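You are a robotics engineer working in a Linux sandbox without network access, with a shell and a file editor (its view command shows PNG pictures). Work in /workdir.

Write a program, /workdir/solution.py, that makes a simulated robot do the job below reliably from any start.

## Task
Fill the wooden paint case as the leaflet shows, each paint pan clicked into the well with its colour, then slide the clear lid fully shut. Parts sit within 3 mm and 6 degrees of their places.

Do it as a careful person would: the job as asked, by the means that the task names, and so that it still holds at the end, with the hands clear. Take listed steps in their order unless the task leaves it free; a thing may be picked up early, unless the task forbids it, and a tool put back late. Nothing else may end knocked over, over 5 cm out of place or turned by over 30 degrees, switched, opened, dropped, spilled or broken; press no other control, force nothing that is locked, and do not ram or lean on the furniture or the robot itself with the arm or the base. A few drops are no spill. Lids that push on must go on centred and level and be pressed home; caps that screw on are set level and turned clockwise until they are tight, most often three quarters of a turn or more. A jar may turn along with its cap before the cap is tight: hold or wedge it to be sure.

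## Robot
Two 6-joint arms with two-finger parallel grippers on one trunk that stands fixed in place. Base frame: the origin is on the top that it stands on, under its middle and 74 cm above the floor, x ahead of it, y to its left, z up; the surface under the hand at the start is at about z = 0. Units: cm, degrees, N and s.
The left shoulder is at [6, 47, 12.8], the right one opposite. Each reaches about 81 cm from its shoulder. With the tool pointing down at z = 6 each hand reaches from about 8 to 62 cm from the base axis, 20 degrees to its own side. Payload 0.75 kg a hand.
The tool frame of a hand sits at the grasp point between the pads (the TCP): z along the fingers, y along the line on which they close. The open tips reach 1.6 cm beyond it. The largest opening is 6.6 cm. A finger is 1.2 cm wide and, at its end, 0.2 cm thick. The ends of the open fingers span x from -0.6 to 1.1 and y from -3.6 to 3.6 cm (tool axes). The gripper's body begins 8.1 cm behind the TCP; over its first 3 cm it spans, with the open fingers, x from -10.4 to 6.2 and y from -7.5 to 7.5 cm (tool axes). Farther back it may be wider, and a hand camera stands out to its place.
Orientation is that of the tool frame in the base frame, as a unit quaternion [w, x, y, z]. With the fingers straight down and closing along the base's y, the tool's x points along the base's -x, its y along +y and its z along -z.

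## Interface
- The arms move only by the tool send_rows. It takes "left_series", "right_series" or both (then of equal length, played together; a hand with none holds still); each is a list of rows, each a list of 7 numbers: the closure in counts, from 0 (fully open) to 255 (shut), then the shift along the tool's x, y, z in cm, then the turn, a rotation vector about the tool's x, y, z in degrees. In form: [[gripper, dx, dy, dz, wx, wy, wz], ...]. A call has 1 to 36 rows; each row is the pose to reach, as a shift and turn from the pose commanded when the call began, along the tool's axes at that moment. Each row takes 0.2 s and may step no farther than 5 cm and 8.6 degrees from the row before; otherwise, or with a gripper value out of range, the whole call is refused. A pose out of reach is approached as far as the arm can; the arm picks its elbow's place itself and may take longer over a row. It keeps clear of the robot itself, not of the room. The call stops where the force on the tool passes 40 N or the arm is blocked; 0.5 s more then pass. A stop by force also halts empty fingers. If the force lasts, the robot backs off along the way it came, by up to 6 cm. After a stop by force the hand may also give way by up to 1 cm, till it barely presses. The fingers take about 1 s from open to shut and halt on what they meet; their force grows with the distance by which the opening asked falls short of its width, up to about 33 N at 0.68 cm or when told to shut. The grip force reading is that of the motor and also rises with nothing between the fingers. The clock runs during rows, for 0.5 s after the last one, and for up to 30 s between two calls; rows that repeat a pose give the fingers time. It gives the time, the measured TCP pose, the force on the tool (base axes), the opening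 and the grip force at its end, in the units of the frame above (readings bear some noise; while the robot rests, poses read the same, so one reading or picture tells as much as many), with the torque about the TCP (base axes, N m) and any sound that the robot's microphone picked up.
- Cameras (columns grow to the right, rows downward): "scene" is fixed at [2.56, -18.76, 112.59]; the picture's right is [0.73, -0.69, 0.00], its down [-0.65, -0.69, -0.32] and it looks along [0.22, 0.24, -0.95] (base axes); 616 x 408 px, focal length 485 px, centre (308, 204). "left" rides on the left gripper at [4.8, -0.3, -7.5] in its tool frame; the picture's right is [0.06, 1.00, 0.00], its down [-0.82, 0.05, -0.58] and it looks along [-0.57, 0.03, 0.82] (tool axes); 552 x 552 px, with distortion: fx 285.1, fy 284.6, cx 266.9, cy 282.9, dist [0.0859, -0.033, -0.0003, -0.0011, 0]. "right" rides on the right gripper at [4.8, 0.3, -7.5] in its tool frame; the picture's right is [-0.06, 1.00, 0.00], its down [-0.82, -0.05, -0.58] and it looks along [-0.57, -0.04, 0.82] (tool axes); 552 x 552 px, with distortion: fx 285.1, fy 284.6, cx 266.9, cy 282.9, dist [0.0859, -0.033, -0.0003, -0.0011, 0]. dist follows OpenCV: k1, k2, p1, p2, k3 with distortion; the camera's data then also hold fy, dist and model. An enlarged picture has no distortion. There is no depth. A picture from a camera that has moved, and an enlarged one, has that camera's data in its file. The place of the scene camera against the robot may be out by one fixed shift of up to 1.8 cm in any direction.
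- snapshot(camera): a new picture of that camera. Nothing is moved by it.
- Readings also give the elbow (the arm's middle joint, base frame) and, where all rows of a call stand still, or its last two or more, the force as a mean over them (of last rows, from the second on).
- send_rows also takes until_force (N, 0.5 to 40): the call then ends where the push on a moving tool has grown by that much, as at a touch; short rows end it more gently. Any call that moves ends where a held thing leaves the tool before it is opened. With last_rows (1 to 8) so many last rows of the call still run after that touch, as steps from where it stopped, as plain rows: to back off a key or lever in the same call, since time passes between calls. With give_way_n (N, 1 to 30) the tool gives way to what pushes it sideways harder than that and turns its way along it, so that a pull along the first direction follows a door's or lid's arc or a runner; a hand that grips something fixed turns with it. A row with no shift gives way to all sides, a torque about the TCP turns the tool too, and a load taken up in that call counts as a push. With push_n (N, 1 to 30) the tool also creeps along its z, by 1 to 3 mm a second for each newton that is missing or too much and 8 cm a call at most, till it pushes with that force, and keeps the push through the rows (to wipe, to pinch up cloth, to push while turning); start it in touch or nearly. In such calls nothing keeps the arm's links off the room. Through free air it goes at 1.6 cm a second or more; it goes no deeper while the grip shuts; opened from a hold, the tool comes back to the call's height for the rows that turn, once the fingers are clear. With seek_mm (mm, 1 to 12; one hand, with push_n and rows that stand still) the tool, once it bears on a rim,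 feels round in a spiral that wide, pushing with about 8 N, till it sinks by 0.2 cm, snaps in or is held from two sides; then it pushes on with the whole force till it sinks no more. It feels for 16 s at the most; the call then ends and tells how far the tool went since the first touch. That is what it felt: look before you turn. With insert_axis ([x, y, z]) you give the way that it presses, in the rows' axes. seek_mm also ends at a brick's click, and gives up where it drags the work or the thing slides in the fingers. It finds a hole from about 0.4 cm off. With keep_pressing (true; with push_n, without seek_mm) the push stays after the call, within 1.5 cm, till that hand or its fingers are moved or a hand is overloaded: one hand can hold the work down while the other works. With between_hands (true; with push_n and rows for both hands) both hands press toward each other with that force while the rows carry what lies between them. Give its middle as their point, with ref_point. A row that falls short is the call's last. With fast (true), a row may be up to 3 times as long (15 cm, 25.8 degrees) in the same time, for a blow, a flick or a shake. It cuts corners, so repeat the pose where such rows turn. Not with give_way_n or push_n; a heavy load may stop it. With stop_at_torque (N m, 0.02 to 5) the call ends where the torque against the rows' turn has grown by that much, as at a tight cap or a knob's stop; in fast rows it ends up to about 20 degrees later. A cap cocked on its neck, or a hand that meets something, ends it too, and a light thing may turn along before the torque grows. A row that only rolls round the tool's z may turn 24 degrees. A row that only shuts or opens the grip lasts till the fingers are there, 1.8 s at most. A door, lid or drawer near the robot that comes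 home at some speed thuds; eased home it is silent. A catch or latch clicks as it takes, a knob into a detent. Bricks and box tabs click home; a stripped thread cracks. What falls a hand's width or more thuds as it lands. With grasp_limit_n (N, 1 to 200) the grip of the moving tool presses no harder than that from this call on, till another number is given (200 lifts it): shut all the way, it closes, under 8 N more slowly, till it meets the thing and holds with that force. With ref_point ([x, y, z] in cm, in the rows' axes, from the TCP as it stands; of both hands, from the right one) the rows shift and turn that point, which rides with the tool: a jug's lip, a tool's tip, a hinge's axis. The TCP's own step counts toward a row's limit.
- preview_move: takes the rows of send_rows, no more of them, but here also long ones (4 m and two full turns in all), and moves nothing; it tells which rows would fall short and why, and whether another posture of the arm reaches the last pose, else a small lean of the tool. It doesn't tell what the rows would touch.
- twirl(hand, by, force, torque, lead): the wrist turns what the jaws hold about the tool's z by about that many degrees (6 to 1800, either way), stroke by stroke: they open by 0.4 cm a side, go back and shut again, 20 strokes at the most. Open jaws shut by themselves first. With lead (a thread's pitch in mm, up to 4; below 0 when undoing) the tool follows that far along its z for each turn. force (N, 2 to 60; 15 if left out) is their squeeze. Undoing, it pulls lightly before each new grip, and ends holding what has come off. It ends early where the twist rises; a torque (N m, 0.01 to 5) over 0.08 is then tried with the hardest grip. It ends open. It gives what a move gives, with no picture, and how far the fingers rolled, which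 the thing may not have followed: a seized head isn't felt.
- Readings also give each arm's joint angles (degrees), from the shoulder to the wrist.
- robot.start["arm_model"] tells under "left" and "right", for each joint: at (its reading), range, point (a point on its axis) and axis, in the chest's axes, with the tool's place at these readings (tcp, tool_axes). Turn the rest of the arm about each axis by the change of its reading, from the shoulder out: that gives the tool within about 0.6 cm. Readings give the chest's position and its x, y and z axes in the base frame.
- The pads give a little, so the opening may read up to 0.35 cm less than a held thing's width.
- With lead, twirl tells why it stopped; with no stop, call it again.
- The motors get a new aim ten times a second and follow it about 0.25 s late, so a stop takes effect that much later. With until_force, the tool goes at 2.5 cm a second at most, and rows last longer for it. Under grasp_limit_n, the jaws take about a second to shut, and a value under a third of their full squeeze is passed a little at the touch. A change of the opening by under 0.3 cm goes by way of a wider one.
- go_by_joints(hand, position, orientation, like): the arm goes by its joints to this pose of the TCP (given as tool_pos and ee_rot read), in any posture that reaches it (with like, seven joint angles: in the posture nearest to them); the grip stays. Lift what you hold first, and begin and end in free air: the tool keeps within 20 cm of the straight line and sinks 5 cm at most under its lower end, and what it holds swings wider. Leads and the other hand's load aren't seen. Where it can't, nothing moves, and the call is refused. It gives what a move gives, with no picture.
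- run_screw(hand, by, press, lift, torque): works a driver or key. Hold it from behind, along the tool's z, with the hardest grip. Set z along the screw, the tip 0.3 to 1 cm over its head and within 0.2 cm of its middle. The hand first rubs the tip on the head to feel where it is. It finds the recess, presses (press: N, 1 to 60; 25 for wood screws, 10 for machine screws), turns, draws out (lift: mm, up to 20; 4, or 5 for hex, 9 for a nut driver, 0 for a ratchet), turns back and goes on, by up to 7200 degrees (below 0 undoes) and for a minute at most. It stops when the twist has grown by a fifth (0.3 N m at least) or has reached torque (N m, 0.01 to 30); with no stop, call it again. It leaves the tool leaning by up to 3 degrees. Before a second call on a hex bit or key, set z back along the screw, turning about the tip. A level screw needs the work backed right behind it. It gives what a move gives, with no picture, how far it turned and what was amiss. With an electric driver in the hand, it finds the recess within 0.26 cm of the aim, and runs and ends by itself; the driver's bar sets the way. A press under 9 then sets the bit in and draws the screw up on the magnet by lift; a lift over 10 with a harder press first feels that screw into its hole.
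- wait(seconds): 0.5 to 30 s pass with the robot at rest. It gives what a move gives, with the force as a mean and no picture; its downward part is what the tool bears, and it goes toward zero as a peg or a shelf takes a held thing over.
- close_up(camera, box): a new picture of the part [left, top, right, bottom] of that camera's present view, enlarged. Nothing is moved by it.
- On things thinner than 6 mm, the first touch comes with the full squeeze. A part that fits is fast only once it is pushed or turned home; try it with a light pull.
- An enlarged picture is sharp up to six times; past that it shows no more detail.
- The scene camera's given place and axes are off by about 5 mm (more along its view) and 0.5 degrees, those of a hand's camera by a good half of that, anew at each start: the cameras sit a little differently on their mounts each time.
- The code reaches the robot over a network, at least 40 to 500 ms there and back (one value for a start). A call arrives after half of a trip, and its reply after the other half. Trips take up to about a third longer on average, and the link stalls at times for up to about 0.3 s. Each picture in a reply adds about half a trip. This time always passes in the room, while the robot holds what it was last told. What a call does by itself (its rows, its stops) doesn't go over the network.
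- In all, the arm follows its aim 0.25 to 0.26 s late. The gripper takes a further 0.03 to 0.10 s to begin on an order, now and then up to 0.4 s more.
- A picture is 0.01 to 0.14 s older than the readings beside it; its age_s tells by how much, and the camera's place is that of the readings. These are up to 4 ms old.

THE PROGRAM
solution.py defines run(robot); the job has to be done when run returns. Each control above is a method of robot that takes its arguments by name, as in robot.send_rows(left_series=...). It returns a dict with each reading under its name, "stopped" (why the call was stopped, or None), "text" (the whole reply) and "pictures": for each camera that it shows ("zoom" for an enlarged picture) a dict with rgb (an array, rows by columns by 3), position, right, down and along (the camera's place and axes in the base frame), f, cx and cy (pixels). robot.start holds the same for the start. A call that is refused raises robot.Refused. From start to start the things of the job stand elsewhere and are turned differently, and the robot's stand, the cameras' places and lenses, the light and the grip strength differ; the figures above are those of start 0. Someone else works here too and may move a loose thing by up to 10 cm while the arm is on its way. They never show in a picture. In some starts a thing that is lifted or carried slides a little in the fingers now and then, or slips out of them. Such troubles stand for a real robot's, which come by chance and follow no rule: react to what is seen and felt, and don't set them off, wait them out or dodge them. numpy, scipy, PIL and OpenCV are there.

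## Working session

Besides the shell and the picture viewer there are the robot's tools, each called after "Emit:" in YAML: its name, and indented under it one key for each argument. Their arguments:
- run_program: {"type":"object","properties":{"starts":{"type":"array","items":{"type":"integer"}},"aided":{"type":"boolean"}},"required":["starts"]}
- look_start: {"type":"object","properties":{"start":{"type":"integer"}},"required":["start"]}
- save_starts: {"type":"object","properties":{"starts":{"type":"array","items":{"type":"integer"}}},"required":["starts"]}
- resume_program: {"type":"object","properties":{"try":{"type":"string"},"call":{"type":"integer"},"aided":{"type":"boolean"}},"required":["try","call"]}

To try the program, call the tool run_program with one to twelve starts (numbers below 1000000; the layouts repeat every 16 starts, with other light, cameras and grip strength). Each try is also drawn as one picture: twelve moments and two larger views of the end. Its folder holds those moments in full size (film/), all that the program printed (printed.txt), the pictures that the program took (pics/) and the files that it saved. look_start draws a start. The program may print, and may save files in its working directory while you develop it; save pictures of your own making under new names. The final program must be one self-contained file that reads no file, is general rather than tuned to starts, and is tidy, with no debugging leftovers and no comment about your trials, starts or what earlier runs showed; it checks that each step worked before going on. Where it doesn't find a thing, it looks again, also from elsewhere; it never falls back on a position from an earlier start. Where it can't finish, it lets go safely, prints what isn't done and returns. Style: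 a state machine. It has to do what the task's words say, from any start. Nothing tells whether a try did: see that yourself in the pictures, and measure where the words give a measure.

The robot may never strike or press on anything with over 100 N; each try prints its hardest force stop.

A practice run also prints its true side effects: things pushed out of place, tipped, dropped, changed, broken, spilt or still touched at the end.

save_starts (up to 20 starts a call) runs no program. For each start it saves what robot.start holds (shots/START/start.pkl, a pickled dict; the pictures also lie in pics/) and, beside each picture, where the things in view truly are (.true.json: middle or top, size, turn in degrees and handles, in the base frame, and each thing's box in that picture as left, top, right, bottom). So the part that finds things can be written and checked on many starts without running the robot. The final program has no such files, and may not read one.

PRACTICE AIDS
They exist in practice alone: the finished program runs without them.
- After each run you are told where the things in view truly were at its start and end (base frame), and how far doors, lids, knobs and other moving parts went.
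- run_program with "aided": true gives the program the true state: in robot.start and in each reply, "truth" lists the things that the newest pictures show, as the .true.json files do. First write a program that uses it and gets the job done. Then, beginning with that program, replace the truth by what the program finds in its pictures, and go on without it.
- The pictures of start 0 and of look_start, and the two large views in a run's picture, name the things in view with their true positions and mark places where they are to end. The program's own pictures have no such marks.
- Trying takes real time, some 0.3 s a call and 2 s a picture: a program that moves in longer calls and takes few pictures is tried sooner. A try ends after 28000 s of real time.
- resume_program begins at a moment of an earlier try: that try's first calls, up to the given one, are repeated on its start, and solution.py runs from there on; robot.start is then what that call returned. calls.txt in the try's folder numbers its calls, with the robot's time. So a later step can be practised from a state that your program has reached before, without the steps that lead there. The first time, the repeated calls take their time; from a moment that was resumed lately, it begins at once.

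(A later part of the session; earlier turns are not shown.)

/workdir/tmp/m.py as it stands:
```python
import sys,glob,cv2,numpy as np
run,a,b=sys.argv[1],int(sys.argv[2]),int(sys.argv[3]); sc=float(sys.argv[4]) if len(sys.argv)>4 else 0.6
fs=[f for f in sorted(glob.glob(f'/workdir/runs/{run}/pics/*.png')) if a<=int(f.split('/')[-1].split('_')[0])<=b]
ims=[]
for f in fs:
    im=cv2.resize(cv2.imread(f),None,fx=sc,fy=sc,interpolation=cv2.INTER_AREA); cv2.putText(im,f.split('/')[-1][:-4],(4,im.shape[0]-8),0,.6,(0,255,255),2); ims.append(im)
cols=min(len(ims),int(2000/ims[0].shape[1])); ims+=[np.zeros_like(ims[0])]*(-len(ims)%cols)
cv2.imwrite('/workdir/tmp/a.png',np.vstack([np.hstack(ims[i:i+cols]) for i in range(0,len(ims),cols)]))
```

Emit:
run_program:
  starts: [94,95,96,97,98,99,100,101,102,103,104,105]
  aided: false

```text
start 94: the program ran to its end; ended at 602 s after 399 calls; force stops 0; side effects: none; picture: runs/039_start94/film.png
truly, at the start (base frame, cm): wooden paint case middle [37.1, -5.6, 2.2], turned -75.0 degrees; mixing palette middle [22.9, -36.9, 0.8], turned 93.0 degrees; paint brush middle [18.9, -9.3, 0.6], turned -98.0 degrees; eraser middle [16.2, -24.3, 0.8], turned -20.0 degrees; clear sliding lid middle [40.0, -32.6, 1.1], turned -91.0 degrees; orange paint pan middle [17.4, 10.9, 0.8], turned 129.0 degrees; red paint pan middle [29.9, 21.0, 0.8], turned 36.0 degrees; purple paint pan middle [12.9, -7.8, 0.8], turned -143.0 degrees; blue paint pan middle [37.5, 15.3, 0.8], turned 153.0 degrees; green paint pan middle [38.0, 29.7, 0.8], turned -133.0 degrees; leaflet middle [60.2, -4.7, 13.3], turned -91.0 degrees
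truly, at the end (base frame, cm): wooden paint case middle [37.2, -4.9, 2.2], turned -82.0 degrees; mixing palette middle [40.2, -12.2, 2.5], turned 98.0 degrees; paint brush middle [32.0, -2.9, 2.5], turned -81.0 degrees; eraser middle [33.5, -13.0, 2.5], turned -81.0 degrees; clear sliding lid middle [37.3, -5.4, 4.5], turned -82.0 degrees; yellow paint pan middle [40.5, 2.9, 2.5], turned 9.0 degrees; orange paint pan middle [41.2, -2.0, 2.5], turned 55.0 degrees; red paint pan middle [41.9, -7.0, 2.5], turned -55.0 degrees; purple paint pan middle [35.5, 2.2, 2.5], turned -128.0 degrees; blue paint pan middle [36.2, -2.8, 2.5], turned 128.0 degrees; green paint pan middle [37.0, -7.7, 2.5], turned 136.0 degrees; taped stock carton middle [63.5, -55.0, 6.5], turned -88.0 degrees
The case is filled and its lid is shut.

start 95: the program ran to its end; ended at 708 s after 433 calls; force stops 0; side effects: none; picture: runs/039_start95/film.png
truly, at the start (base frame, cm): wooden paint case middle [33.7, 4.0, 2.2], turned -91.0 degrees; mixing palette middle [18.7, -25.0, 0.8], turned -160.0 degrees; paint brush middle [20.9, 7.2, 0.6], turned -86.0 degrees; eraser middle [9.3, -5.8, 0.8], turned 43.0 degrees; clear sliding lid middle [36.6, -22.2, 1.1], turned -94.0 degrees; yellow paint pan middle [34.9, 23.7, 0.8], turned 134.0 degrees; orange paint pan middle [24.4, 24.4, 0.8], turned -150.0 degrees; red paint pan middle [41.1, 25.9, 0.8], turned -42.0 degrees; purple paint pan middle [48.2, 32.5, 0.8], turned 148.0 degrees; blue paint pan middle [25.1, 40.6, 0.8], turned -178.0 degrees; green paint pan middle [13.0, 8.3, 0.8], turned 101.0 degrees; leaflet middle [59.4, -2.0, 13.3], turned -94.0 degrees
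truly, at the end (base frame, cm): wooden paint case middle [33.7, 4.0, 2.2], turned -90.0 degrees; mixing palette middle [35.5, -3.7, 2.5], turned -90.0 degrees; paint brush middle [28.7, 7.0, 2.5], turned -90.0 degrees; eraser middle [28.7, -3.4, 2.5], turned 90.0 degrees; clear sliding lid middle [33.8, 3.6, 4.5], turned -90.0 degrees; yellow paint pan middle [38.2, 11.3, 2.5], turned 122.0 degrees; orange paint pan middle [38.1, 6.3, 2.5], turned -115.0 degrees; red paint pan middle [38.1, 1.3, 2.5], turned -39.0 degrees; purple paint pan middle [33.2, 11.3, 2.5], turned 75.0 degrees; blue paint pan middle [33.1, 6.3, 2.5], turned 166.0 degrees; green paint pan middle [33.1, 1.3, 2.5], turned 126.0 degrees; taped stock carton middle [63.5, -45.0, 6.5], turned -88.0 degrees
Trouble: the fingers did not close on the blue.
Trouble: the eraser does not sit in its place.
The case is filled and its lid is shut.

start 96: the program ran to its end; ended at 564 s after 419 calls; force stops 0; side effects: none; picture: runs/039_start96/film.png
truly, at the start (base frame, cm): wooden paint case middle [37.6, 20.8, 2.2], turned 89.0 degrees; mixing palette middle [28.3, 1.2, 0.8], turned 92.0 degrees; paint brush middle [16.3, 4.4, 0.6], turned 91.0 degrees; eraser middle [11.9, -12.7, 0.8], turned -67.0 degrees; clear sliding lid middle [34.1, -29.5, 1.1], turned 77.0 degrees; yellow paint pan middle [58.4, 33.3, 0.8], turned 155.0 degrees; orange paint pan middle [17.4, 40.8, 0.8], turned 179.0 degrees; red paint pan middle [20.2, 33.6, 0.8], turned 61.0 degrees; purple paint pan middle [15.8, 20.7, 0.8], turned -42.0 degrees; blue paint pan middle [37.2, 38.9, 0.8], turned -159.0 degrees; green paint pan middle [24.2, 23.5, 0.8], turned -110.0 degrees; taped stock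 carton middle [63.5, -40.0, 6.5], turned -88.0 degrees; taped stock carton middle [63.5, -75.0, 5.5], turned -92.0 degrees
truly, at the end (base frame, cm): wooden paint case middle [37.7, 20.8, 2.2], turned 89.0 degrees; mixing palette middle [35.9, 28.5, 2.5], turned 88.0 degrees; paint brush middle [42.4, 17.9, 2.5], turned 89.0 degrees; eraser middle [42.7, 28.2, 2.5], turned -91.0 degrees; clear sliding lid middle [37.6, 21.2, 4.5], turned 89.0 degrees; yellow paint pan middle [33.1, 13.5, 2.5], turned 167.0 degrees; orange paint pan middle [33.2, 18.5, 2.5], turned 170.0 degrees; red paint pan middle [33.3, 23.5, 2.5], turned 80.0 degrees; purple paint pan middle [38.1, 13.5, 2.5], turned -70.0 degrees; blue paint pan middle [38.2, 18.5, 2.5], turned 162.0 degrees; green paint pan middle [38.3, 23.5, 2.5], turned -97.0 degrees; taped stock carton middle [63.5, -40.0, 6.5], turned -88.0 degrees
Trouble: the palette does not sit in its place.
The case is filled and its lid is shut.

start 97: the program ran to its end; ended at 781 s after 456 calls; force stops 0; side effects: none; picture: runs/039_start97/film.png
truly, at the start (base frame, cm): wooden paint case middle [36.3, -0.8, 2.2], turned -5.0 degrees; mixing palette middle [11.4, -22.6, 0.8], turned 45.0 degrees; paint brush middle [17.8, 6.7, 0.6], turned -95.0 degrees; eraser middle [18.8, -9.4, 0.8], turned 165.0 degrees; clear sliding lid middle [34.9, -31.1, 1.1], turned -137.0 degrees; yellow paint pan middle [34.1, 19.9, 0.8], turned 162.0 degrees; orange paint pan middle [31.5, 26.3, 0.8], turned -87.0 degrees; red paint pan middle [25.4, 14.4, 0.8], turned -68.0 degrees; purple paint pan middle [42.0, 37.2, 0.8], turned -133.0 degrees; blue paint pan middle [11.1, 0.8, 0.8], turned -8.0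 degrees; green paint pan middle [16.2, 17.7, 0.8], turned -113.0 degrees; leaflet middle [60.8, 2.5, 13.3], turned -92.0 degrees
truly, at the end (base frame, cm): wooden paint case middle [29.3, -2.8, 2.2], turned -63.0 degrees; mixing palette middle [34.6, -8.7, 2.5], turned 117.0 degrees; paint brush middle [23.6, -2.4, 2.5], turned -62.0 degrees; eraser middle [28.5, -11.8, 2.5], turned 117.0 degrees; clear sliding lid middle [29.6, -3.2, 4.5], turned -63.0 degrees; yellow paint pan middle [29.9, 5.7, 2.5], turned 88.0 degrees; orange paint pan middle [32.2, 1.2, 2.5], turned 156.0 degrees; red paint pan middle [34.5, -3.2, 2.5], turned -141.0 degrees; purple paint pan middle [25.4, 3.4, 2.5], turned -178.0 degrees; blue paint pan middle [27.7, -1.1, 2.5], turned -34.0 degrees; green paint pan middle [30.0, -5.5, 2.5], turned -177.0 degrees; taped stock carton middle [63.5, -45.0, 6.5], turned -88.0 degrees
Trouble: the brush does not sit in its place.
The case is filled and its lid is shut.

start 98: the program ran to its end; ended at 572 s after 402 calls; force stops 0; side effects: none; picture: runs/039_start98/film.png
truly, at the start (base frame, cm): wooden paint case middle [34.1, 9.2, 2.2], turned 95.0 degrees; mixing palette middle [15.4, -15.6, 0.8], turned 177.0 degrees; paint brush middle [15.7, 20.2, 0.6], turned -70.0 degrees; eraser middle [7.3, -11.7, 0.8], turned -4.0 degrees; clear sliding lid middle [34.1, -22.0, 1.1], turned -95.0 degrees; yellow paint pan middle [39.4, 32.0, 0.8], turned 88.0 degrees; orange paint pan middle [8.3, 28.9, 0.8], turned 112.0 degrees; red paint pan middle [24.3, 31.9, 0.8], turned -126.0 degrees; purple paint pan middle [36.5, 26.2, 0.8], turned -110.0 degrees; blue paint pan middle [19.3, 39.4, 0.8], turned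 -99.0 degrees; green paint pan middle [45.4, 25.3, 0.8], turned 59.0 degrees; leaflet middle [60.7, 9.4, 13.3], turned -92.0 degrees
truly, at the end (base frame, cm): wooden paint case middle [34.1, 9.1, 2.2], turned 95.0 degrees; mixing palette middle [31.5, 16.6, 2.5], turned 95.0 degrees; paint brush middle [39.3, 6.8, 2.5], turned 95.0 degrees; eraser middle [38.3, 17.1, 2.5], turned 95.0 degrees; clear sliding lid middle [34.2, 9.6, 4.5], turned 95.0 degrees; yellow paint pan middle [30.4, 1.5, 2.5], turned 70.0 degrees; orange paint pan middle [30.0, 6.4, 2.5], turned -170.0 degrees; red paint pan middle [29.5, 11.4, 2.5], turned -95.0 degrees; purple paint pan middle [35.4, 1.9, 2.5], turned -168.0 degrees; blue paint pan middle [35.0, 6.9, 2.5], turned -118.0 degrees; green paint pan middle [34.5, 11.9, 2.5], turned 85.0 degrees; taped stock carton middle [63.5, -40.0, 6.5], turned -88.0 degrees
The case is filled and its lid is shut.

start 99: the program ran to its end; ended at 634 s after 428 calls; force stops 0; side effects: none; picture: runs/039_start99/film.png
truly, at the start (base frame, cm): wooden paint case middle [31.3, 3.3, 2.2], turned -92.0 degrees; mixing palette middle [15.0, -20.0, 0.8], turned -3.0 degrees; paint brush middle [15.4, -6.6, 0.6], turned -106.0 degrees; eraser middle [4.8, -23.3, 0.8], turned -25.0 degrees; clear sliding lid middle [24.1, -39.0, 1.1], turned 73.0 degrees; yellow paint pan middle [12.4, 24.5, 0.8], turned -41.0 degrees; orange paint pan middle [28.4, 30.0, 0.8], turned 22.0 degrees; red paint pan middle [24.0, 23.3, 0.8], turned 43.0 degrees; purple paint pan middle [35.2, 24.0, 0.8], turned 63.0 degrees; blue paint pan middle [8.7, -5.6, 0.8], turned 33.0 degrees; green paint pan middle [13.2, 12.4, 0.8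], turned 166.0 degrees; leaflet middle [56.2, 2.2, 13.3], turned -89.0 degrees
truly, at the end (base frame, cm): wooden paint case middle [31.4, 3.4, 2.2], turned -92.0 degrees; mixing palette middle [32.9, -4.3, 2.5], turned 88.0 degrees; paint brush middle [26.5, 6.4, 2.5], turned -92.0 degrees; eraser middle [26.2, -3.9, 2.5], turned -92.0 degrees; clear sliding lid middle [31.4, 2.9, 4.5], turned -92.0 degrees; yellow paint pan middle [36.0, 10.5, 2.5], turned -62.0 degrees; orange paint pan middle [35.8, 5.5, 2.5], turned 38.0 degrees; red paint pan middle [35.7, 0.5, 2.5], turned -76.0 degrees; purple paint pan middle [31.0, 10.7, 2.5], turned 21.0 degrees; blue paint pan middle [30.8, 5.7, 2.5], turned -2.0 degrees; green paint pan middle [30.7, 0.7, 2.5], turned -172.0 degrees; taped stock carton middle [58.5, -50.0, 6.5], turned -88.0 degrees
Trouble: the lid has swung in the fingers.
Trouble: the lid has swung in the fingers.
Trouble: the lid is not in the fingers as it was.
Trouble: the lid has slipped out of the fingers.
The case is filled and its lid is shut.

start 100: the program ran to its end; ended at 484 s after 340 calls; force stops 0; side effects: none; picture: runs/039_start100/film.png
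truly, at the start (base frame, cm): wooden paint case middle [34.0, 4.0, 2.2], turned -90.0 degrees; mixing palette middle [19.7, -28.6, 0.8], turned -32.0 degrees; paint brush middle [38.6, -13.4, 0.6], turned -165.0 degrees; eraser middle [25.1, -12.7, 0.8], turned 171.0 degrees; clear sliding lid middle [38.3, -38.9, 1.1], turned 113.0 degrees; yellow paint pan middle [22.0, 20.3, 0.8], turned -151.0 degrees; orange paint pan middle [30.6, 29.0, 0.8], turned 108.0 degrees; red paint pan middle [21.9, -3.7, 0.8], turned -70.0 degrees; purple paint pan middle [17.7, 4.7, 0.8], turned -128.0 degrees; blue paint pan middle [41.9, 26.1, 0.8], turned 13.0 degrees; green paint pan middle [34.3, 21.9, 0.8], turned -78.0 degrees; leaflet middle [61.1, 4.0, 13.3], turned -90.0 degrees
truly, at the end (base frame, cm): wooden paint case middle [34.0, 4.0, 2.2], turned -90.0 degrees; mixing palette middle [35.9, -3.7, 2.5], turned 90.0 degrees; paint brush middle [29.1, 6.8, 2.5], turned -90.0 degrees; eraser middle [29.2, -3.5, 2.5], turned -90.0 degrees; clear sliding lid middle [34.0, 3.6, 4.5], turned -90.0 degrees; yellow paint pan middle [38.4, 11.3, 2.5], turned -137.0 degrees; orange paint pan middle [38.4, 6.3, 2.5], turned 132.0 degrees; red paint pan middle [38.4, 1.3, 2.5], turned -73.0 degrees; purple paint pan middle [33.4, 11.3, 2.5], turned -129.0 degrees; blue paint pan middle [33.4, 6.3, 2.5], turned -5.0 degrees; green paint pan middle [33.4, 1.3, 2.5], turned -86.0 degrees; taped stock carton middle [63.5, -45.0, 6.5], turned -88.0 degrees
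The case is filled and its lid is shut.

start 101: the program ran to its end; ended at 600 s after 398 calls; force stops 0; side effects: none; picture: runs/039_start101/film.png
truly, at the start (base frame, cm): wooden paint case middle [34.0, 4.0, 2.2], turned -90.0 degrees; mixing palette middle [25.1, -13.0, 0.8], turned -109.0 degrees; paint brush middle [22.2, 1.2, 0.6], turned -97.0 degrees; eraser middle [44.2, -13.1, 0.8], turned -82.0 degrees; clear sliding lid middle [27.0, -31.1, 1.1], turned 84.0 degrees; yellow paint pan middle [20.7, 25.4, 0.8], turned 18.0 degrees; orange paint pan middle [14.8, 25.5, 0.8], turned -154.0 degrees; red paint pan middle [47.0, 6.9, 0.8], turned 103.0 degrees; purple paint pan middle [16.8, 2.0, 0.8], turned -50.0 degrees; blue paint pan middle [14.6, 32.9, 0.8], turned -96.0 degrees; green paint pan middle [49.7, 32.5, 0.8], turned -38.0 degrees; leaflet middle [60.6, 3.9, 13.3], turned -91.0 degrees
truly, at the end (base frame, cm): wooden paint case middle [34.0, 4.0, 2.2], turned -90.0 degrees; mixing palette middle [36.0, -3.6, 2.5], turned -90.0 degrees; paint brush middle [29.2, 6.8, 2.5], turned -90.0 degrees; eraser middle [29.2, -3.5, 2.5], turned -90.0 degrees; clear sliding lid middle [34.1, 3.5, 4.5], turned -90.0 degrees; yellow paint pan middle [38.4, 11.3, 2.5], turned -18.0 degrees; orange paint pan middle [38.4, 6.3, 2.5], turned -85.0 degrees; red paint pan middle [38.4, 1.3, 2.5], turned 71.0 degrees; purple paint pan middle [33.4, 11.3, 2.5], turned -62.0 degrees; blue paint pan middle [33.4, 6.3, 2.5], turned -74.0 degrees; green paint pan middle [33.4, 1.3, 2.5], turned -77.0 degrees; taped stock carton middle [63.5, -45.0, 6.5], turned -88.0 degrees
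The case is filled and its lid is shut.

start 102: the program ran to its end; ended at 482 s after 358 calls; force stops 0; side effects: none; picture: runs/039_start102/film.png
truly, at the start (base frame, cm): wooden paint case middle [37.6, 5.3, 2.2], turned -99.0 degrees; mixing palette middle [9.5, -24.6, 0.8], turned 69.0 degrees; paint brush middle [21.1, -15.6, 0.6], turned -79.0 degrees; eraser middle [14.7, 5.4, 0.8], turned 99.0 degrees; clear sliding lid middle [35.3, -26.9, 1.1], turned -100.0 degrees; yellow paint pan middle [26.3, 35.9, 0.8], turned 132.0 degrees; orange paint pan middle [16.6, 27.6, 0.8], turned 74.0 degrees; red paint pan middle [31.1, 23.2, 0.8], turned -62.0 degrees; purple paint pan middle [3.0, 20.4, 0.8], turned 4.0 degrees; green paint pan middle [20.9, 7.2, 0.8], turned 175.0 degrees; leaflet middle [61.2, 6.9, 13.3], turned -89.0 degrees
truly, at the end (base frame, cm): wooden paint case middle [37.6, 5.4, 2.2], turned -99.0 degrees; mixing palette middle [38.3, -2.5, 2.5], turned 81.0 degrees; paint brush middle [33.2, 8.9, 2.5], turned -99.0 degrees; eraser middle [31.7, -1.3, 2.5], turned 81.0 degrees; clear sliding lid middle [37.6, 4.9, 4.5], turned -99.0 degrees; yellow paint pan middle [43.1, 11.9, 2.5], turned 51.0 degrees; orange paint pan middle [42.3, 7.0, 2.5], turned 126.0 degrees; red paint pan middle [41.6, 2.0, 2.5], turned -54.0 degrees; purple paint pan middle [38.2, 12.7, 2.5], turned 1.0 degrees; blue paint pan middle [37.4, 7.7, 2.5], turned -144.0 degrees; green paint pan middle [36.6, 2.8, 2.5], turned -173.0 degrees; taped stock carton middle [63.5, -45.0, 6.5], turned -88.0 degrees
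Trouble: the fingers did not close on the green.
The case is filled and its lid is shut.

start 103: the program ran to its end; ended at 538 s after 373 calls; force stops 0; side effects: none; picture: runs/039_start103/film.png
truly, at the start (base frame, cm): wooden paint case middle [24.0, 4.0, 2.2], turned -90.0 degrees; mixing palette middle [-1.0, -22.0, 0.8], turned 11.0 degrees; paint brush middle [8.4, -10.8, 0.6], turned -78.0 degrees; eraser middle [1.5, -31.7, 0.8], turned -7.0 degrees; clear sliding lid middle [25.3, -25.3, 1.1], turned -83.0 degrees; yellow paint pan middle [11.6, 2.7, 0.8], turned 32.0 degrees; orange paint pan middle [37.3, 15.1, 0.8], turned -83.0 degrees; red paint pan middle [28.6, 32.0, 0.8], turned 147.0 degrees; purple paint pan middle [34.1, 22.4, 0.8], turned -63.0 degrees; blue paint pan middle [37.1, -4.8, 0.8], turned 93.0 degrees; green paint pan middle [19.5, 22.8, 0.8], turned 103.0 degrees; leaflet middle [51.3, 3.8, 13.3], turned -89.0 degrees
truly, at the end (base frame, cm): wooden paint case middle [24.0, 4.0, 2.2], turned -90.0 degrees; mixing palette middle [25.9, -3.7, 2.5], turned -90.0 degrees; paint brush middle [19.1, 6.7, 2.5], turned -90.0 degrees; eraser middle [19.1, -3.5, 2.5], turned -89.0 degrees; clear sliding lid middle [24.0, 3.5, 4.5], turned -90.0 degrees; yellow paint pan middle [28.4, 11.3, 2.5], turned -57.0 degrees; orange paint pan middle [28.4, 6.3, 2.5], turned 93.0 degrees; red paint pan middle [28.4, 1.3, 2.5], turned 161.0 degrees; purple paint pan middle [23.4, 11.3, 2.5], turned -95.0 degrees; blue paint pan middle [23.4, 6.3, 2.5], turned 166.0 degrees; green paint pan middle [23.4, 1.3, 2.5], turned 120.0 degrees; taped stock carton middle [53.5, -45.0, 6.5], turned -88.0 degrees
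The case is filled and its lid is shut.

start 104: the program ran to its end; ended at 533 s after 355 calls; force stops 0; side effects: none; picture: runs/039_start104/film.png
truly, at the start (base frame, cm): wooden paint case middle [33.8, 3.2, 2.2], turned -78.0 degrees; mixing palette middle [12.8, -7.1, 0.8], turned 24.0 degrees; paint brush middle [13.5, 17.8, 0.6], turned 86.0 degrees; eraser middle [8.1, -24.3, 0.8], turned 6.0 degrees; clear sliding lid middle [28.7, -28.3, 1.1], turned -164.0 degrees; yellow paint pan middle [24.4, 32.2, 0.8], turned -56.0 degrees; orange paint pan middle [43.2, 24.2, 0.8], turned 110.0 degrees; red paint pan middle [31.3, 38.8, 0.8], turned 81.0 degrees; purple paint pan middle [13.3, 6.2, 0.8], turned -122.0 degrees; blue paint pan middle [8.1, 27.1, 0.8], turned -66.0 degrees; green paint pan middle [36.2, 29.6, 0.8], turned 45.0 degrees; leaflet middle [59.8, -1.1, 13.3], turned -94.0 degrees
truly, at the end (base frame, cm): wooden paint case middle [33.8, 3.1, 2.2], turned -79.0 degrees; mixing palette middle [37.2, -3.9, 2.5], turned -78.0 degrees; paint brush middle [28.4, 4.9, 2.5], turned -79.0 degrees; eraser middle [30.5, -5.2, 2.5], turned -78.0 degrees; clear sliding lid middle [33.9, 2.7, 4.5], turned -78.0 degrees; yellow paint pan middle [36.7, 11.2, 2.5], turned -56.0 degrees; orange paint pan middle [37.7, 6.3, 2.5], turned 148.0 degrees; red paint pan middle [38.6, 1.4, 2.5], turned 127.0 degrees; purple paint pan middle [31.8, 10.2, 2.5], turned -103.0 degrees; blue paint pan middle [32.8, 5.3, 2.5], turned -10.0 degrees; green paint pan middle [33.7, 0.4, 2.5], turned 40.0 degrees; taped stock carton middle [63.5, -45.0, 6.5], turned -88.0 degrees
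The case is filled and its lid is shut.

start 105: the program ran to its end; ended at 522 s after 350 calls; force stops 0; side effects: none; picture: runs/039_start105/film.png
truly, at the start (base frame, cm): wooden paint case middle [36.9, 3.0, 2.2], turned -101.0 degrees; mixing palette middle [19.0, 5.0, 0.8], turned -97.0 degrees; paint brush middle [11.6, 17.7, 0.6], turned 94.0 degrees; eraser middle [13.7, -1.9, 0.8], turned 66.0 degrees; clear sliding lid middle [29.9, -33.0, 1.1], turned 168.0 degrees; yellow paint pan middle [28.8, 24.0, 0.8], turned 64.0 degrees; orange paint pan middle [45.3, 22.1, 0.8], turned -89.0 degrees; red paint pan middle [21.6, 12.5, 0.8], turned -5.0 degrees; purple paint pan middle [35.4, 26.7, 0.8], turned -3.0 degrees; blue paint pan middle [22.9, 24.6, 0.8], turned 94.0 degrees; green paint pan middle [37.2, 34.0, 0.8], turned -32.0 degrees; leaflet middle [60.6, 3.0, 13.3], turned -93.0 degrees
truly, at the end (base frame, cm): wooden paint case middle [37.0, 3.1, 2.2], turned -100.0 degrees; mixing palette middle [37.5, -4.8, 2.5], turned -100.0 degrees; eraser middle [30.8, -3.3, 2.5], turned 80.0 degrees; clear sliding lid middle [36.9, 2.7, 4.5], turned -100.0 degrees; yellow paint pan middle [42.6, 9.5, 2.5], turned 9.0 degrees; orange paint pan middle [41.7, 4.6, 2.5], turned 136.0 degrees; red paint pan middle [40.8, -0.3, 2.5], turned 2.0 degrees; purple paint pan middle [37.7, 10.4, 2.5], turned -67.0 degrees; blue paint pan middle [36.8, 5.5, 2.5], turned 98.0 degrees; green paint pan middle [35.9, 0.6, 2.5], turned -56.0 degrees; taped stock carton middle [63.5, -45.0, 6.5], turned -88.0 degrees
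The case is filled and its lid is shut.
```

```bash
cd /workdir && ls runs/039_start99 runs/039_start105; python3 - <<'EOF'
import glob,cv2,numpy as np
ims=[]
for s in range(94,106):
    fs=sorted(glob.glob(f'/workdir/runs/039_start{s}/pics/*.png'),key=lambda f:int(f.split('/')[-1].split('_')[0]))
    im=cv2.resize(cv2.imread(fs[-1]),None,fx=0.85,fy=0.85,interpolation=cv2.INTER_AREA)[:330]
    cv2.putText(im,str(s),(4,320),0,.8,(0,255,255),2); ims.append(im)
cv2.imwrite('/workdir/tmp/b.png',np.vstack([np.hstack(ims[i:i+4]) for i in range(0,12,4)]))
EOF
ls runs/039_start99/pics/*.png | xargs -n1 basename | sort -n | tail -32 | tr '\n' ' '; python3 tmp/m.py 039_start99 345 480 0.5
```

```text
runs/039_start105:
calls.txt
film
film.png
pics
printed.txt
solution.py

runs/039_start99:
calls.txt
film
film.png
pics
printed.txt
solution.py
313_right.png 325_right.png 329_left.png 336_left.png 338_left.png 349_left.png 351_left.png 355_right.png 362_right.png 365_right.png 372_right.png 373_right.png 375_right.png 381_right.png 390_right.png 392_right.png 399_right.png 406_right.png 409_right.png 416_right.png 423_right.png 426_right.png 434_right.png 440_right.png 447_right.png 450_right.png 452_left.png 454_left.png 456_left.png 458_left.png 460_left.png 469_right.png 
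```

View /workdir/tmp/b.png

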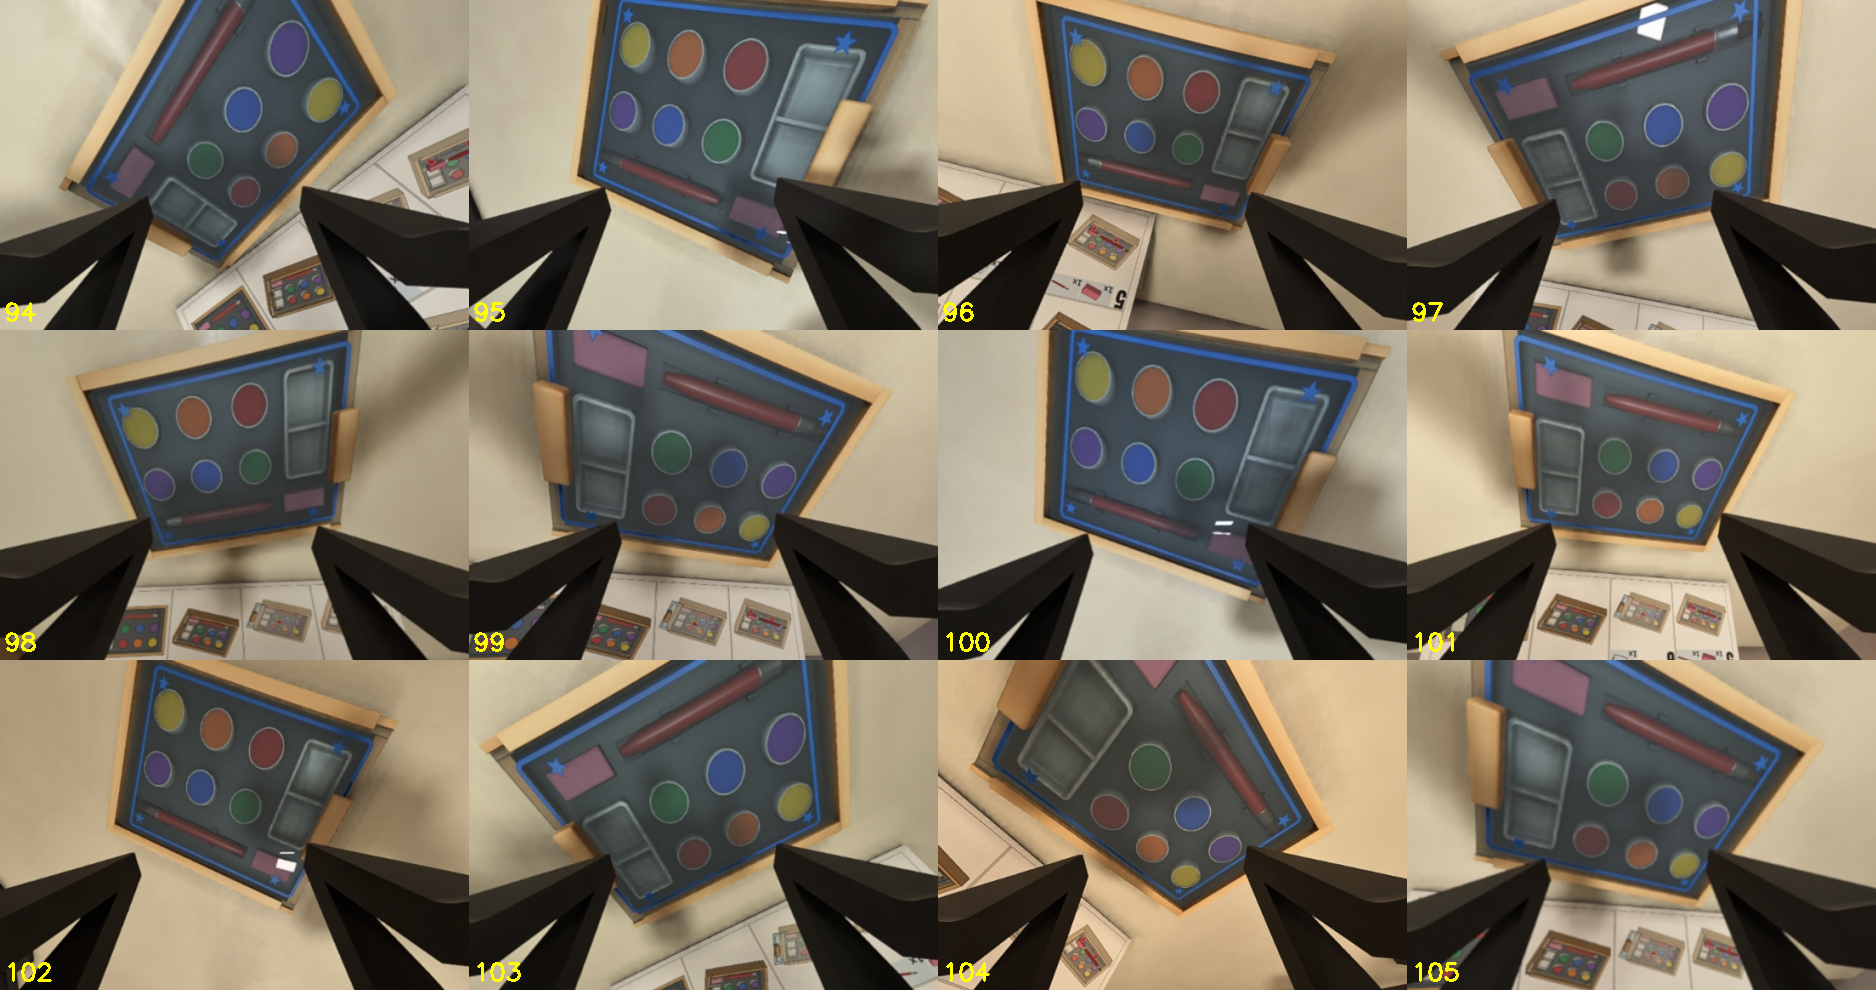

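View /workdir/tmp/a.png

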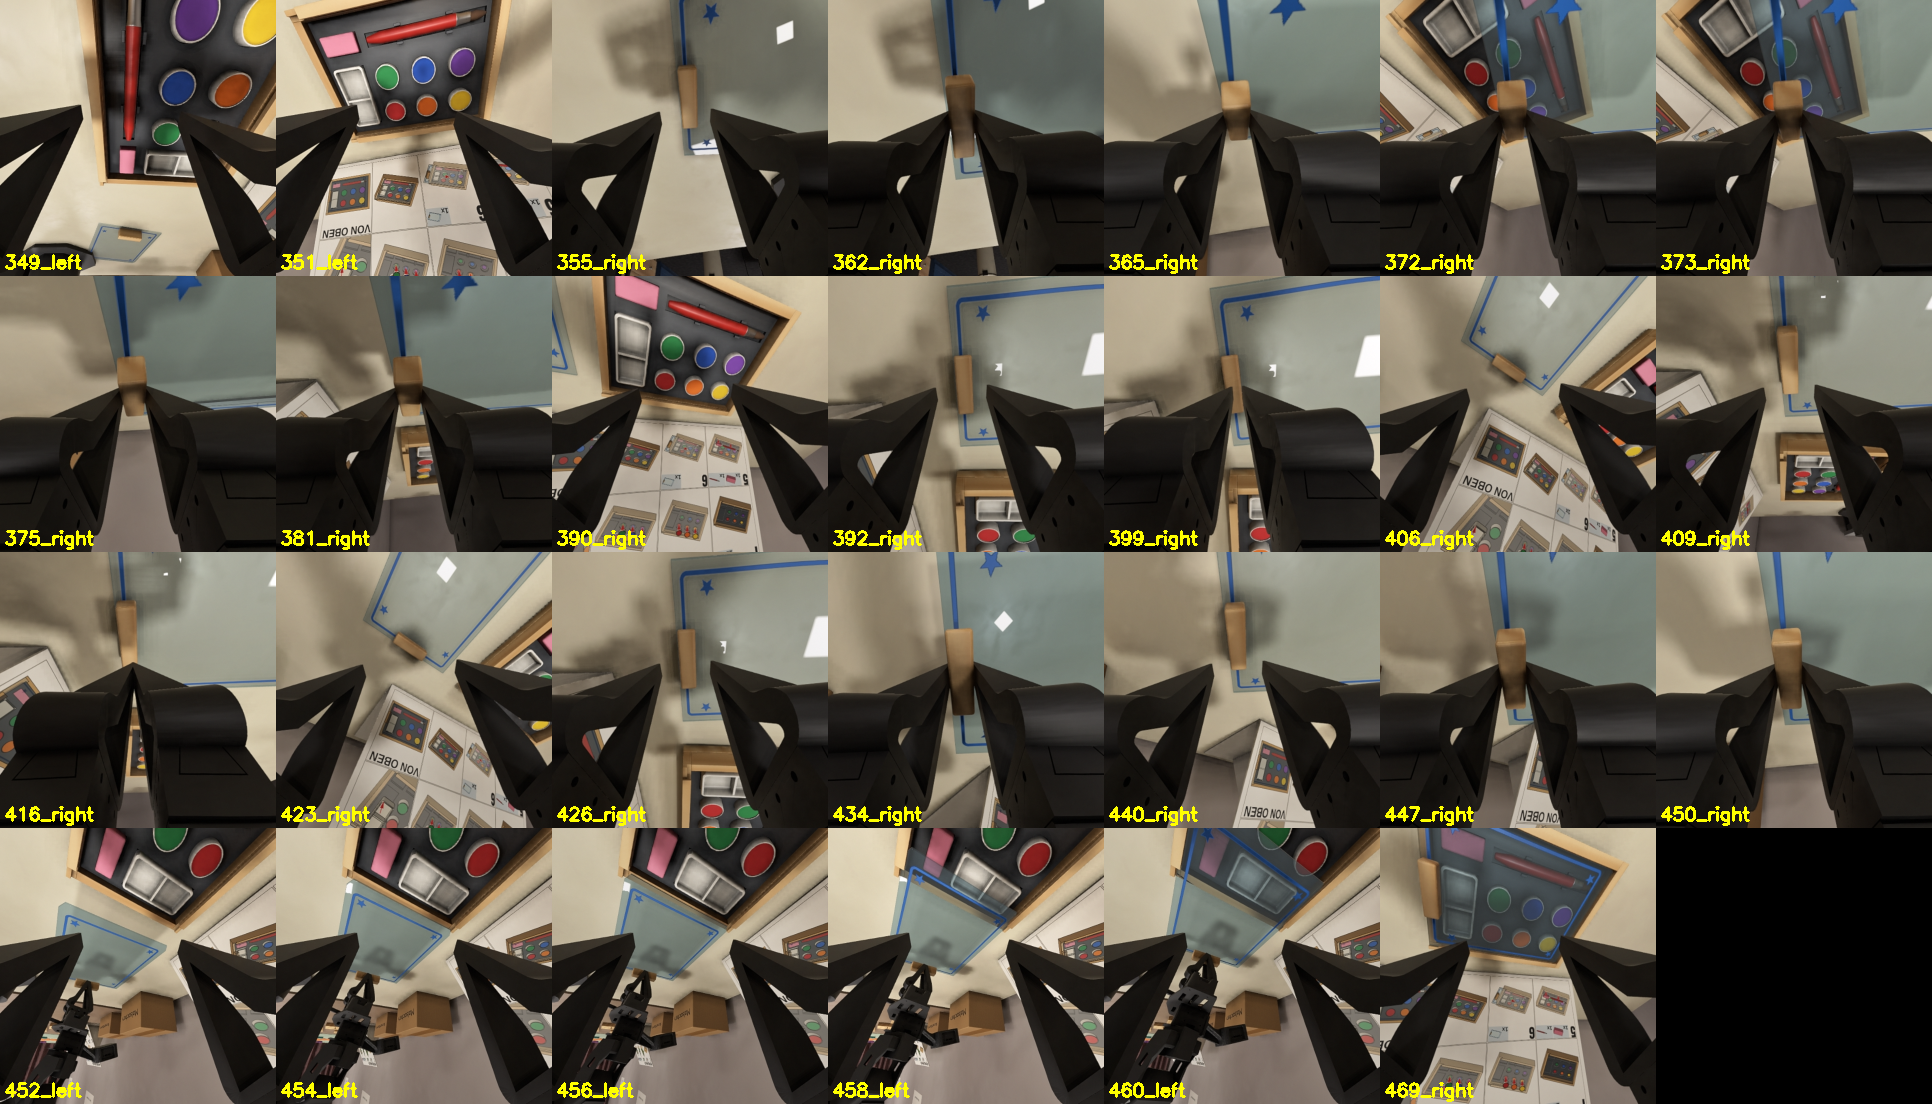

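```bash
cd /workdir && cat dev/spy.py dev/go.py; sed -n '314,328p' runs/038_start83/log.txt | cut -c1-220; sed -n '318,330p' runs/038_start83/calls.txt | cut -c1-250
```

```text
import pickle, time, traceback, os
np.set_printoptions(suppress=True,linewidth=220,precision=2)
NOW=[0,0]
_print=print
LOGF=[]
def _log(*a):
    if not LOGF: LOGF.append(open('log.txt','w'))
    _print(*a,file=LOGF[0],flush=True)
def log(*a): _log('%.0f/%d'%tuple(NOW),*a)
def print(*a,**k): _log(*a); _print(*a)
class Spy:
    def __init__(s,robot): s.r=robot; s.start=robot.start; s.Refused=robot.Refused; s.truth={}; s.note(robot.start); s.last=robot.start
    def note(s,r):
        for t in r.get('truth',[]) or []: s.truth[t['name']]=t
    def __getattr__(s,n):
        def f(**kw):
            r=getattr(s.r,n)(**kw); s.note(r); NOW[1]+=1
            if 'time_s' in r: NOW[0]=r['time_s']; s.last=r
            extra=[l[:200] for l in r['text'].split('\n') if l and not l.startswith(('time_s','left_','right_','chest','left joints allow','right joints allow','stops so far','taken')) and 'times; it has' not in l]
            if extra: log('   >>',extra)
            return r
        return f
SHOTS=[]; CHECK={}
_view_init=View.__init__
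def _init(self,arm,picture):
    _view_init(self,arm,picture); SHOTS.append(dict(side=arm.side,q=arm.q.copy(),width=arm.width,picture={k:v for k,v in picture.items() if k!='rgb'},call=NOW[1],cal=arm.cal.copy(),balance=arm.balance,mount=arm.mount,shoulder=arm.shoulder))
View.__init__=_init
def freeze(o,job):
    if isinstance(o,Arm): return ('@arm',o.side)
    if isinstance(o,Solid): return ('@solid',o.points,o.planes)
    if isinstance(o,View): return None
    if hasattr(o,'_fields'): return ('@nt',type(o).__name__,[freeze(x,job) for x in o])
    if isinstance(o,(list,tuple,set)): return type(o)(freeze(x,job) for x in o)
    if isinstance(o,dict): return {k:freeze(v,job) for k,v in o.items()}
    if isinstance(o,np.ndarray): return o.copy()
    if callable(o): return ('@state',o.__name__)
    return o
def thaw(o,job):
    if isinstance(o,tuple) and o and isinstance(o[0],str) and o[0].startswith('@'):
        if o[0]=='@arm': return job.arms[o[1]=='right']
        if o[0]=='@solid': return Solid(o[1],o[2])
        if o[0]=='@state': return getattr(job,o[1])
        return globals()[o[1]](*[thaw(x,job) for x in o[2]])
    if isinstance(o,(list,tuple,set)): return type(o)(thaw(x,job) for x in o)
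    if isinstance(o,dict): return {k:thaw(v,job) for k,v in o.items()}
    return o
def checkpoint(job,state):
    pick=lambda o,skip: freeze({k:v for k,v in vars(o).items() if k not in skip},job)
    CHECK[NOW[1]]=dict(state=state,arms=[pick(a,('robot',)) for a in job.arms],scene=pick(job.scene,('arms',)),job=pick(job,('arms','scene','robot')))
def restore(cls,robot,run,call):
    c=pickle.load(open(f'/workdir/runs/{run}/check.pkl','rb'))[call]; NOW[1]=call
    real=getattr(robot,'start',None); robot.start=pickle.load(open('/workdir/shots/4/start.pkl','rb'))
    job=cls(robot); robot.start=real
    for a,d in zip(job.arms,c['arms']): vars(a).update({k:v for k,v in thaw(d,job).items() if k!='last_view'})
    vars(job.scene).update(thaw(c['scene'],job)); vars(job).update(thaw(c['job'],job))
    job.scene.failures=Counter(job.scene.failures); job.troubles=Counter(job.troubles); job.detours=Counter(job.detours)
    return job,getattr(job,c['state'])
def dump(**kw):
    pickle.dump(dict(shots=SHOTS,**kw),open('log.pkl','wb')); pickle.dump(CHECK,open('check.pkl','wb'))
LONG=dict(palette='mixing palette',brush='paint brush',eraser='eraser',lid='clear sliding lid',case='wooden paint case',**{c:c+' paint pan' for c in PAINT})
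def tr(job,name,shoot=True):
    r=job.arm.robot; name=name.split()[0]
    if not r.truth: return
    if shoot: r.snapshot(camera=job.arm.side)
    t=r.truth.get(LONG[name]); c=r.truth['wooden paint case']
    if t: log('   truth',name,apply(inv(flat(*c['centre'][:2],c['yaw'])),t['centre'])-(PARTS[name].seat[:3,3]*(1,1,0)),'yaw',wrap(t['yaw']-c['yaw'],PARTS[name].period),'tilt',t['tilt'],t['foot_top_z'],'case',c['centre'],c['yaw'],c['tilt'])
def main(robot,cls,resume=None):
    robot=Spy(robot)
    if resume: job,state=restore(cls,robot,*resume)
    else: job=cls(robot); state=job.wake
    try: job.run(state)
    except Exception: print(traceback.format_exc())
    dump()
def run(robot): main(robot,Job)
412/311 STATE choose brush
412/311 STATE approach lid
412/311 plan lid right 0.61 [ 27.23 -28.83   2.15] pitch 0 width 1.6 3.6 spot False
422/314 STATE grasp lid
422/315 part [-0.11 -0.07 -0.03  0.08 -0.02  0.37] 0.81 117
425/317    lower [-0.02 -0.03  0.45 -0.19  0.07 -0.04] -2.1
425/318    lower [ 0.04  0.02  0.12 -0.31  0.09 -0.05] -2.8
426/319    lower [ 0.08  0.13  0.04  0.19  0.32 -0.06] -1.9
428/320 grasped [ 0.07  0.14  0.02  0.19  0.32 -0.06] 1.53
429/321 STATE carry_lid lid
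429/322 held [ 0.03 -0.02  0.14  6.06  3.55 -0.16] 0.84 76 1
440/325 held [-0.13  0.08  0.12 -2.58 25.82 -1.04] 0.57 40 5
445/326 STATE lay_lid lid
445/327 watch case (array([ 0.03,  0.02, -0.03,  0.09, -0.06,  0.1 ]), np.float64(0.96), 230) lid [-0.38 -0.89  0.2  -9.39  3.81  0.63] 0.55 131
Trouble: the case and the lid are not seen where they should be.
318 425.4 s send_rows
319 426.1 s send_rows
320 427.5 s send_rows
321 429.1 s send_rows
322 429.2 s snapshot
323 437.3 s send_rows
324 440.4 s send_rows
325 440.5 s snapshot
326 445.0 s send_rows
327 445.1 s snapshot
328 446.1 s go_by_joints
329 446.9 s go_by_joints
330 447.9 s send_rows
```

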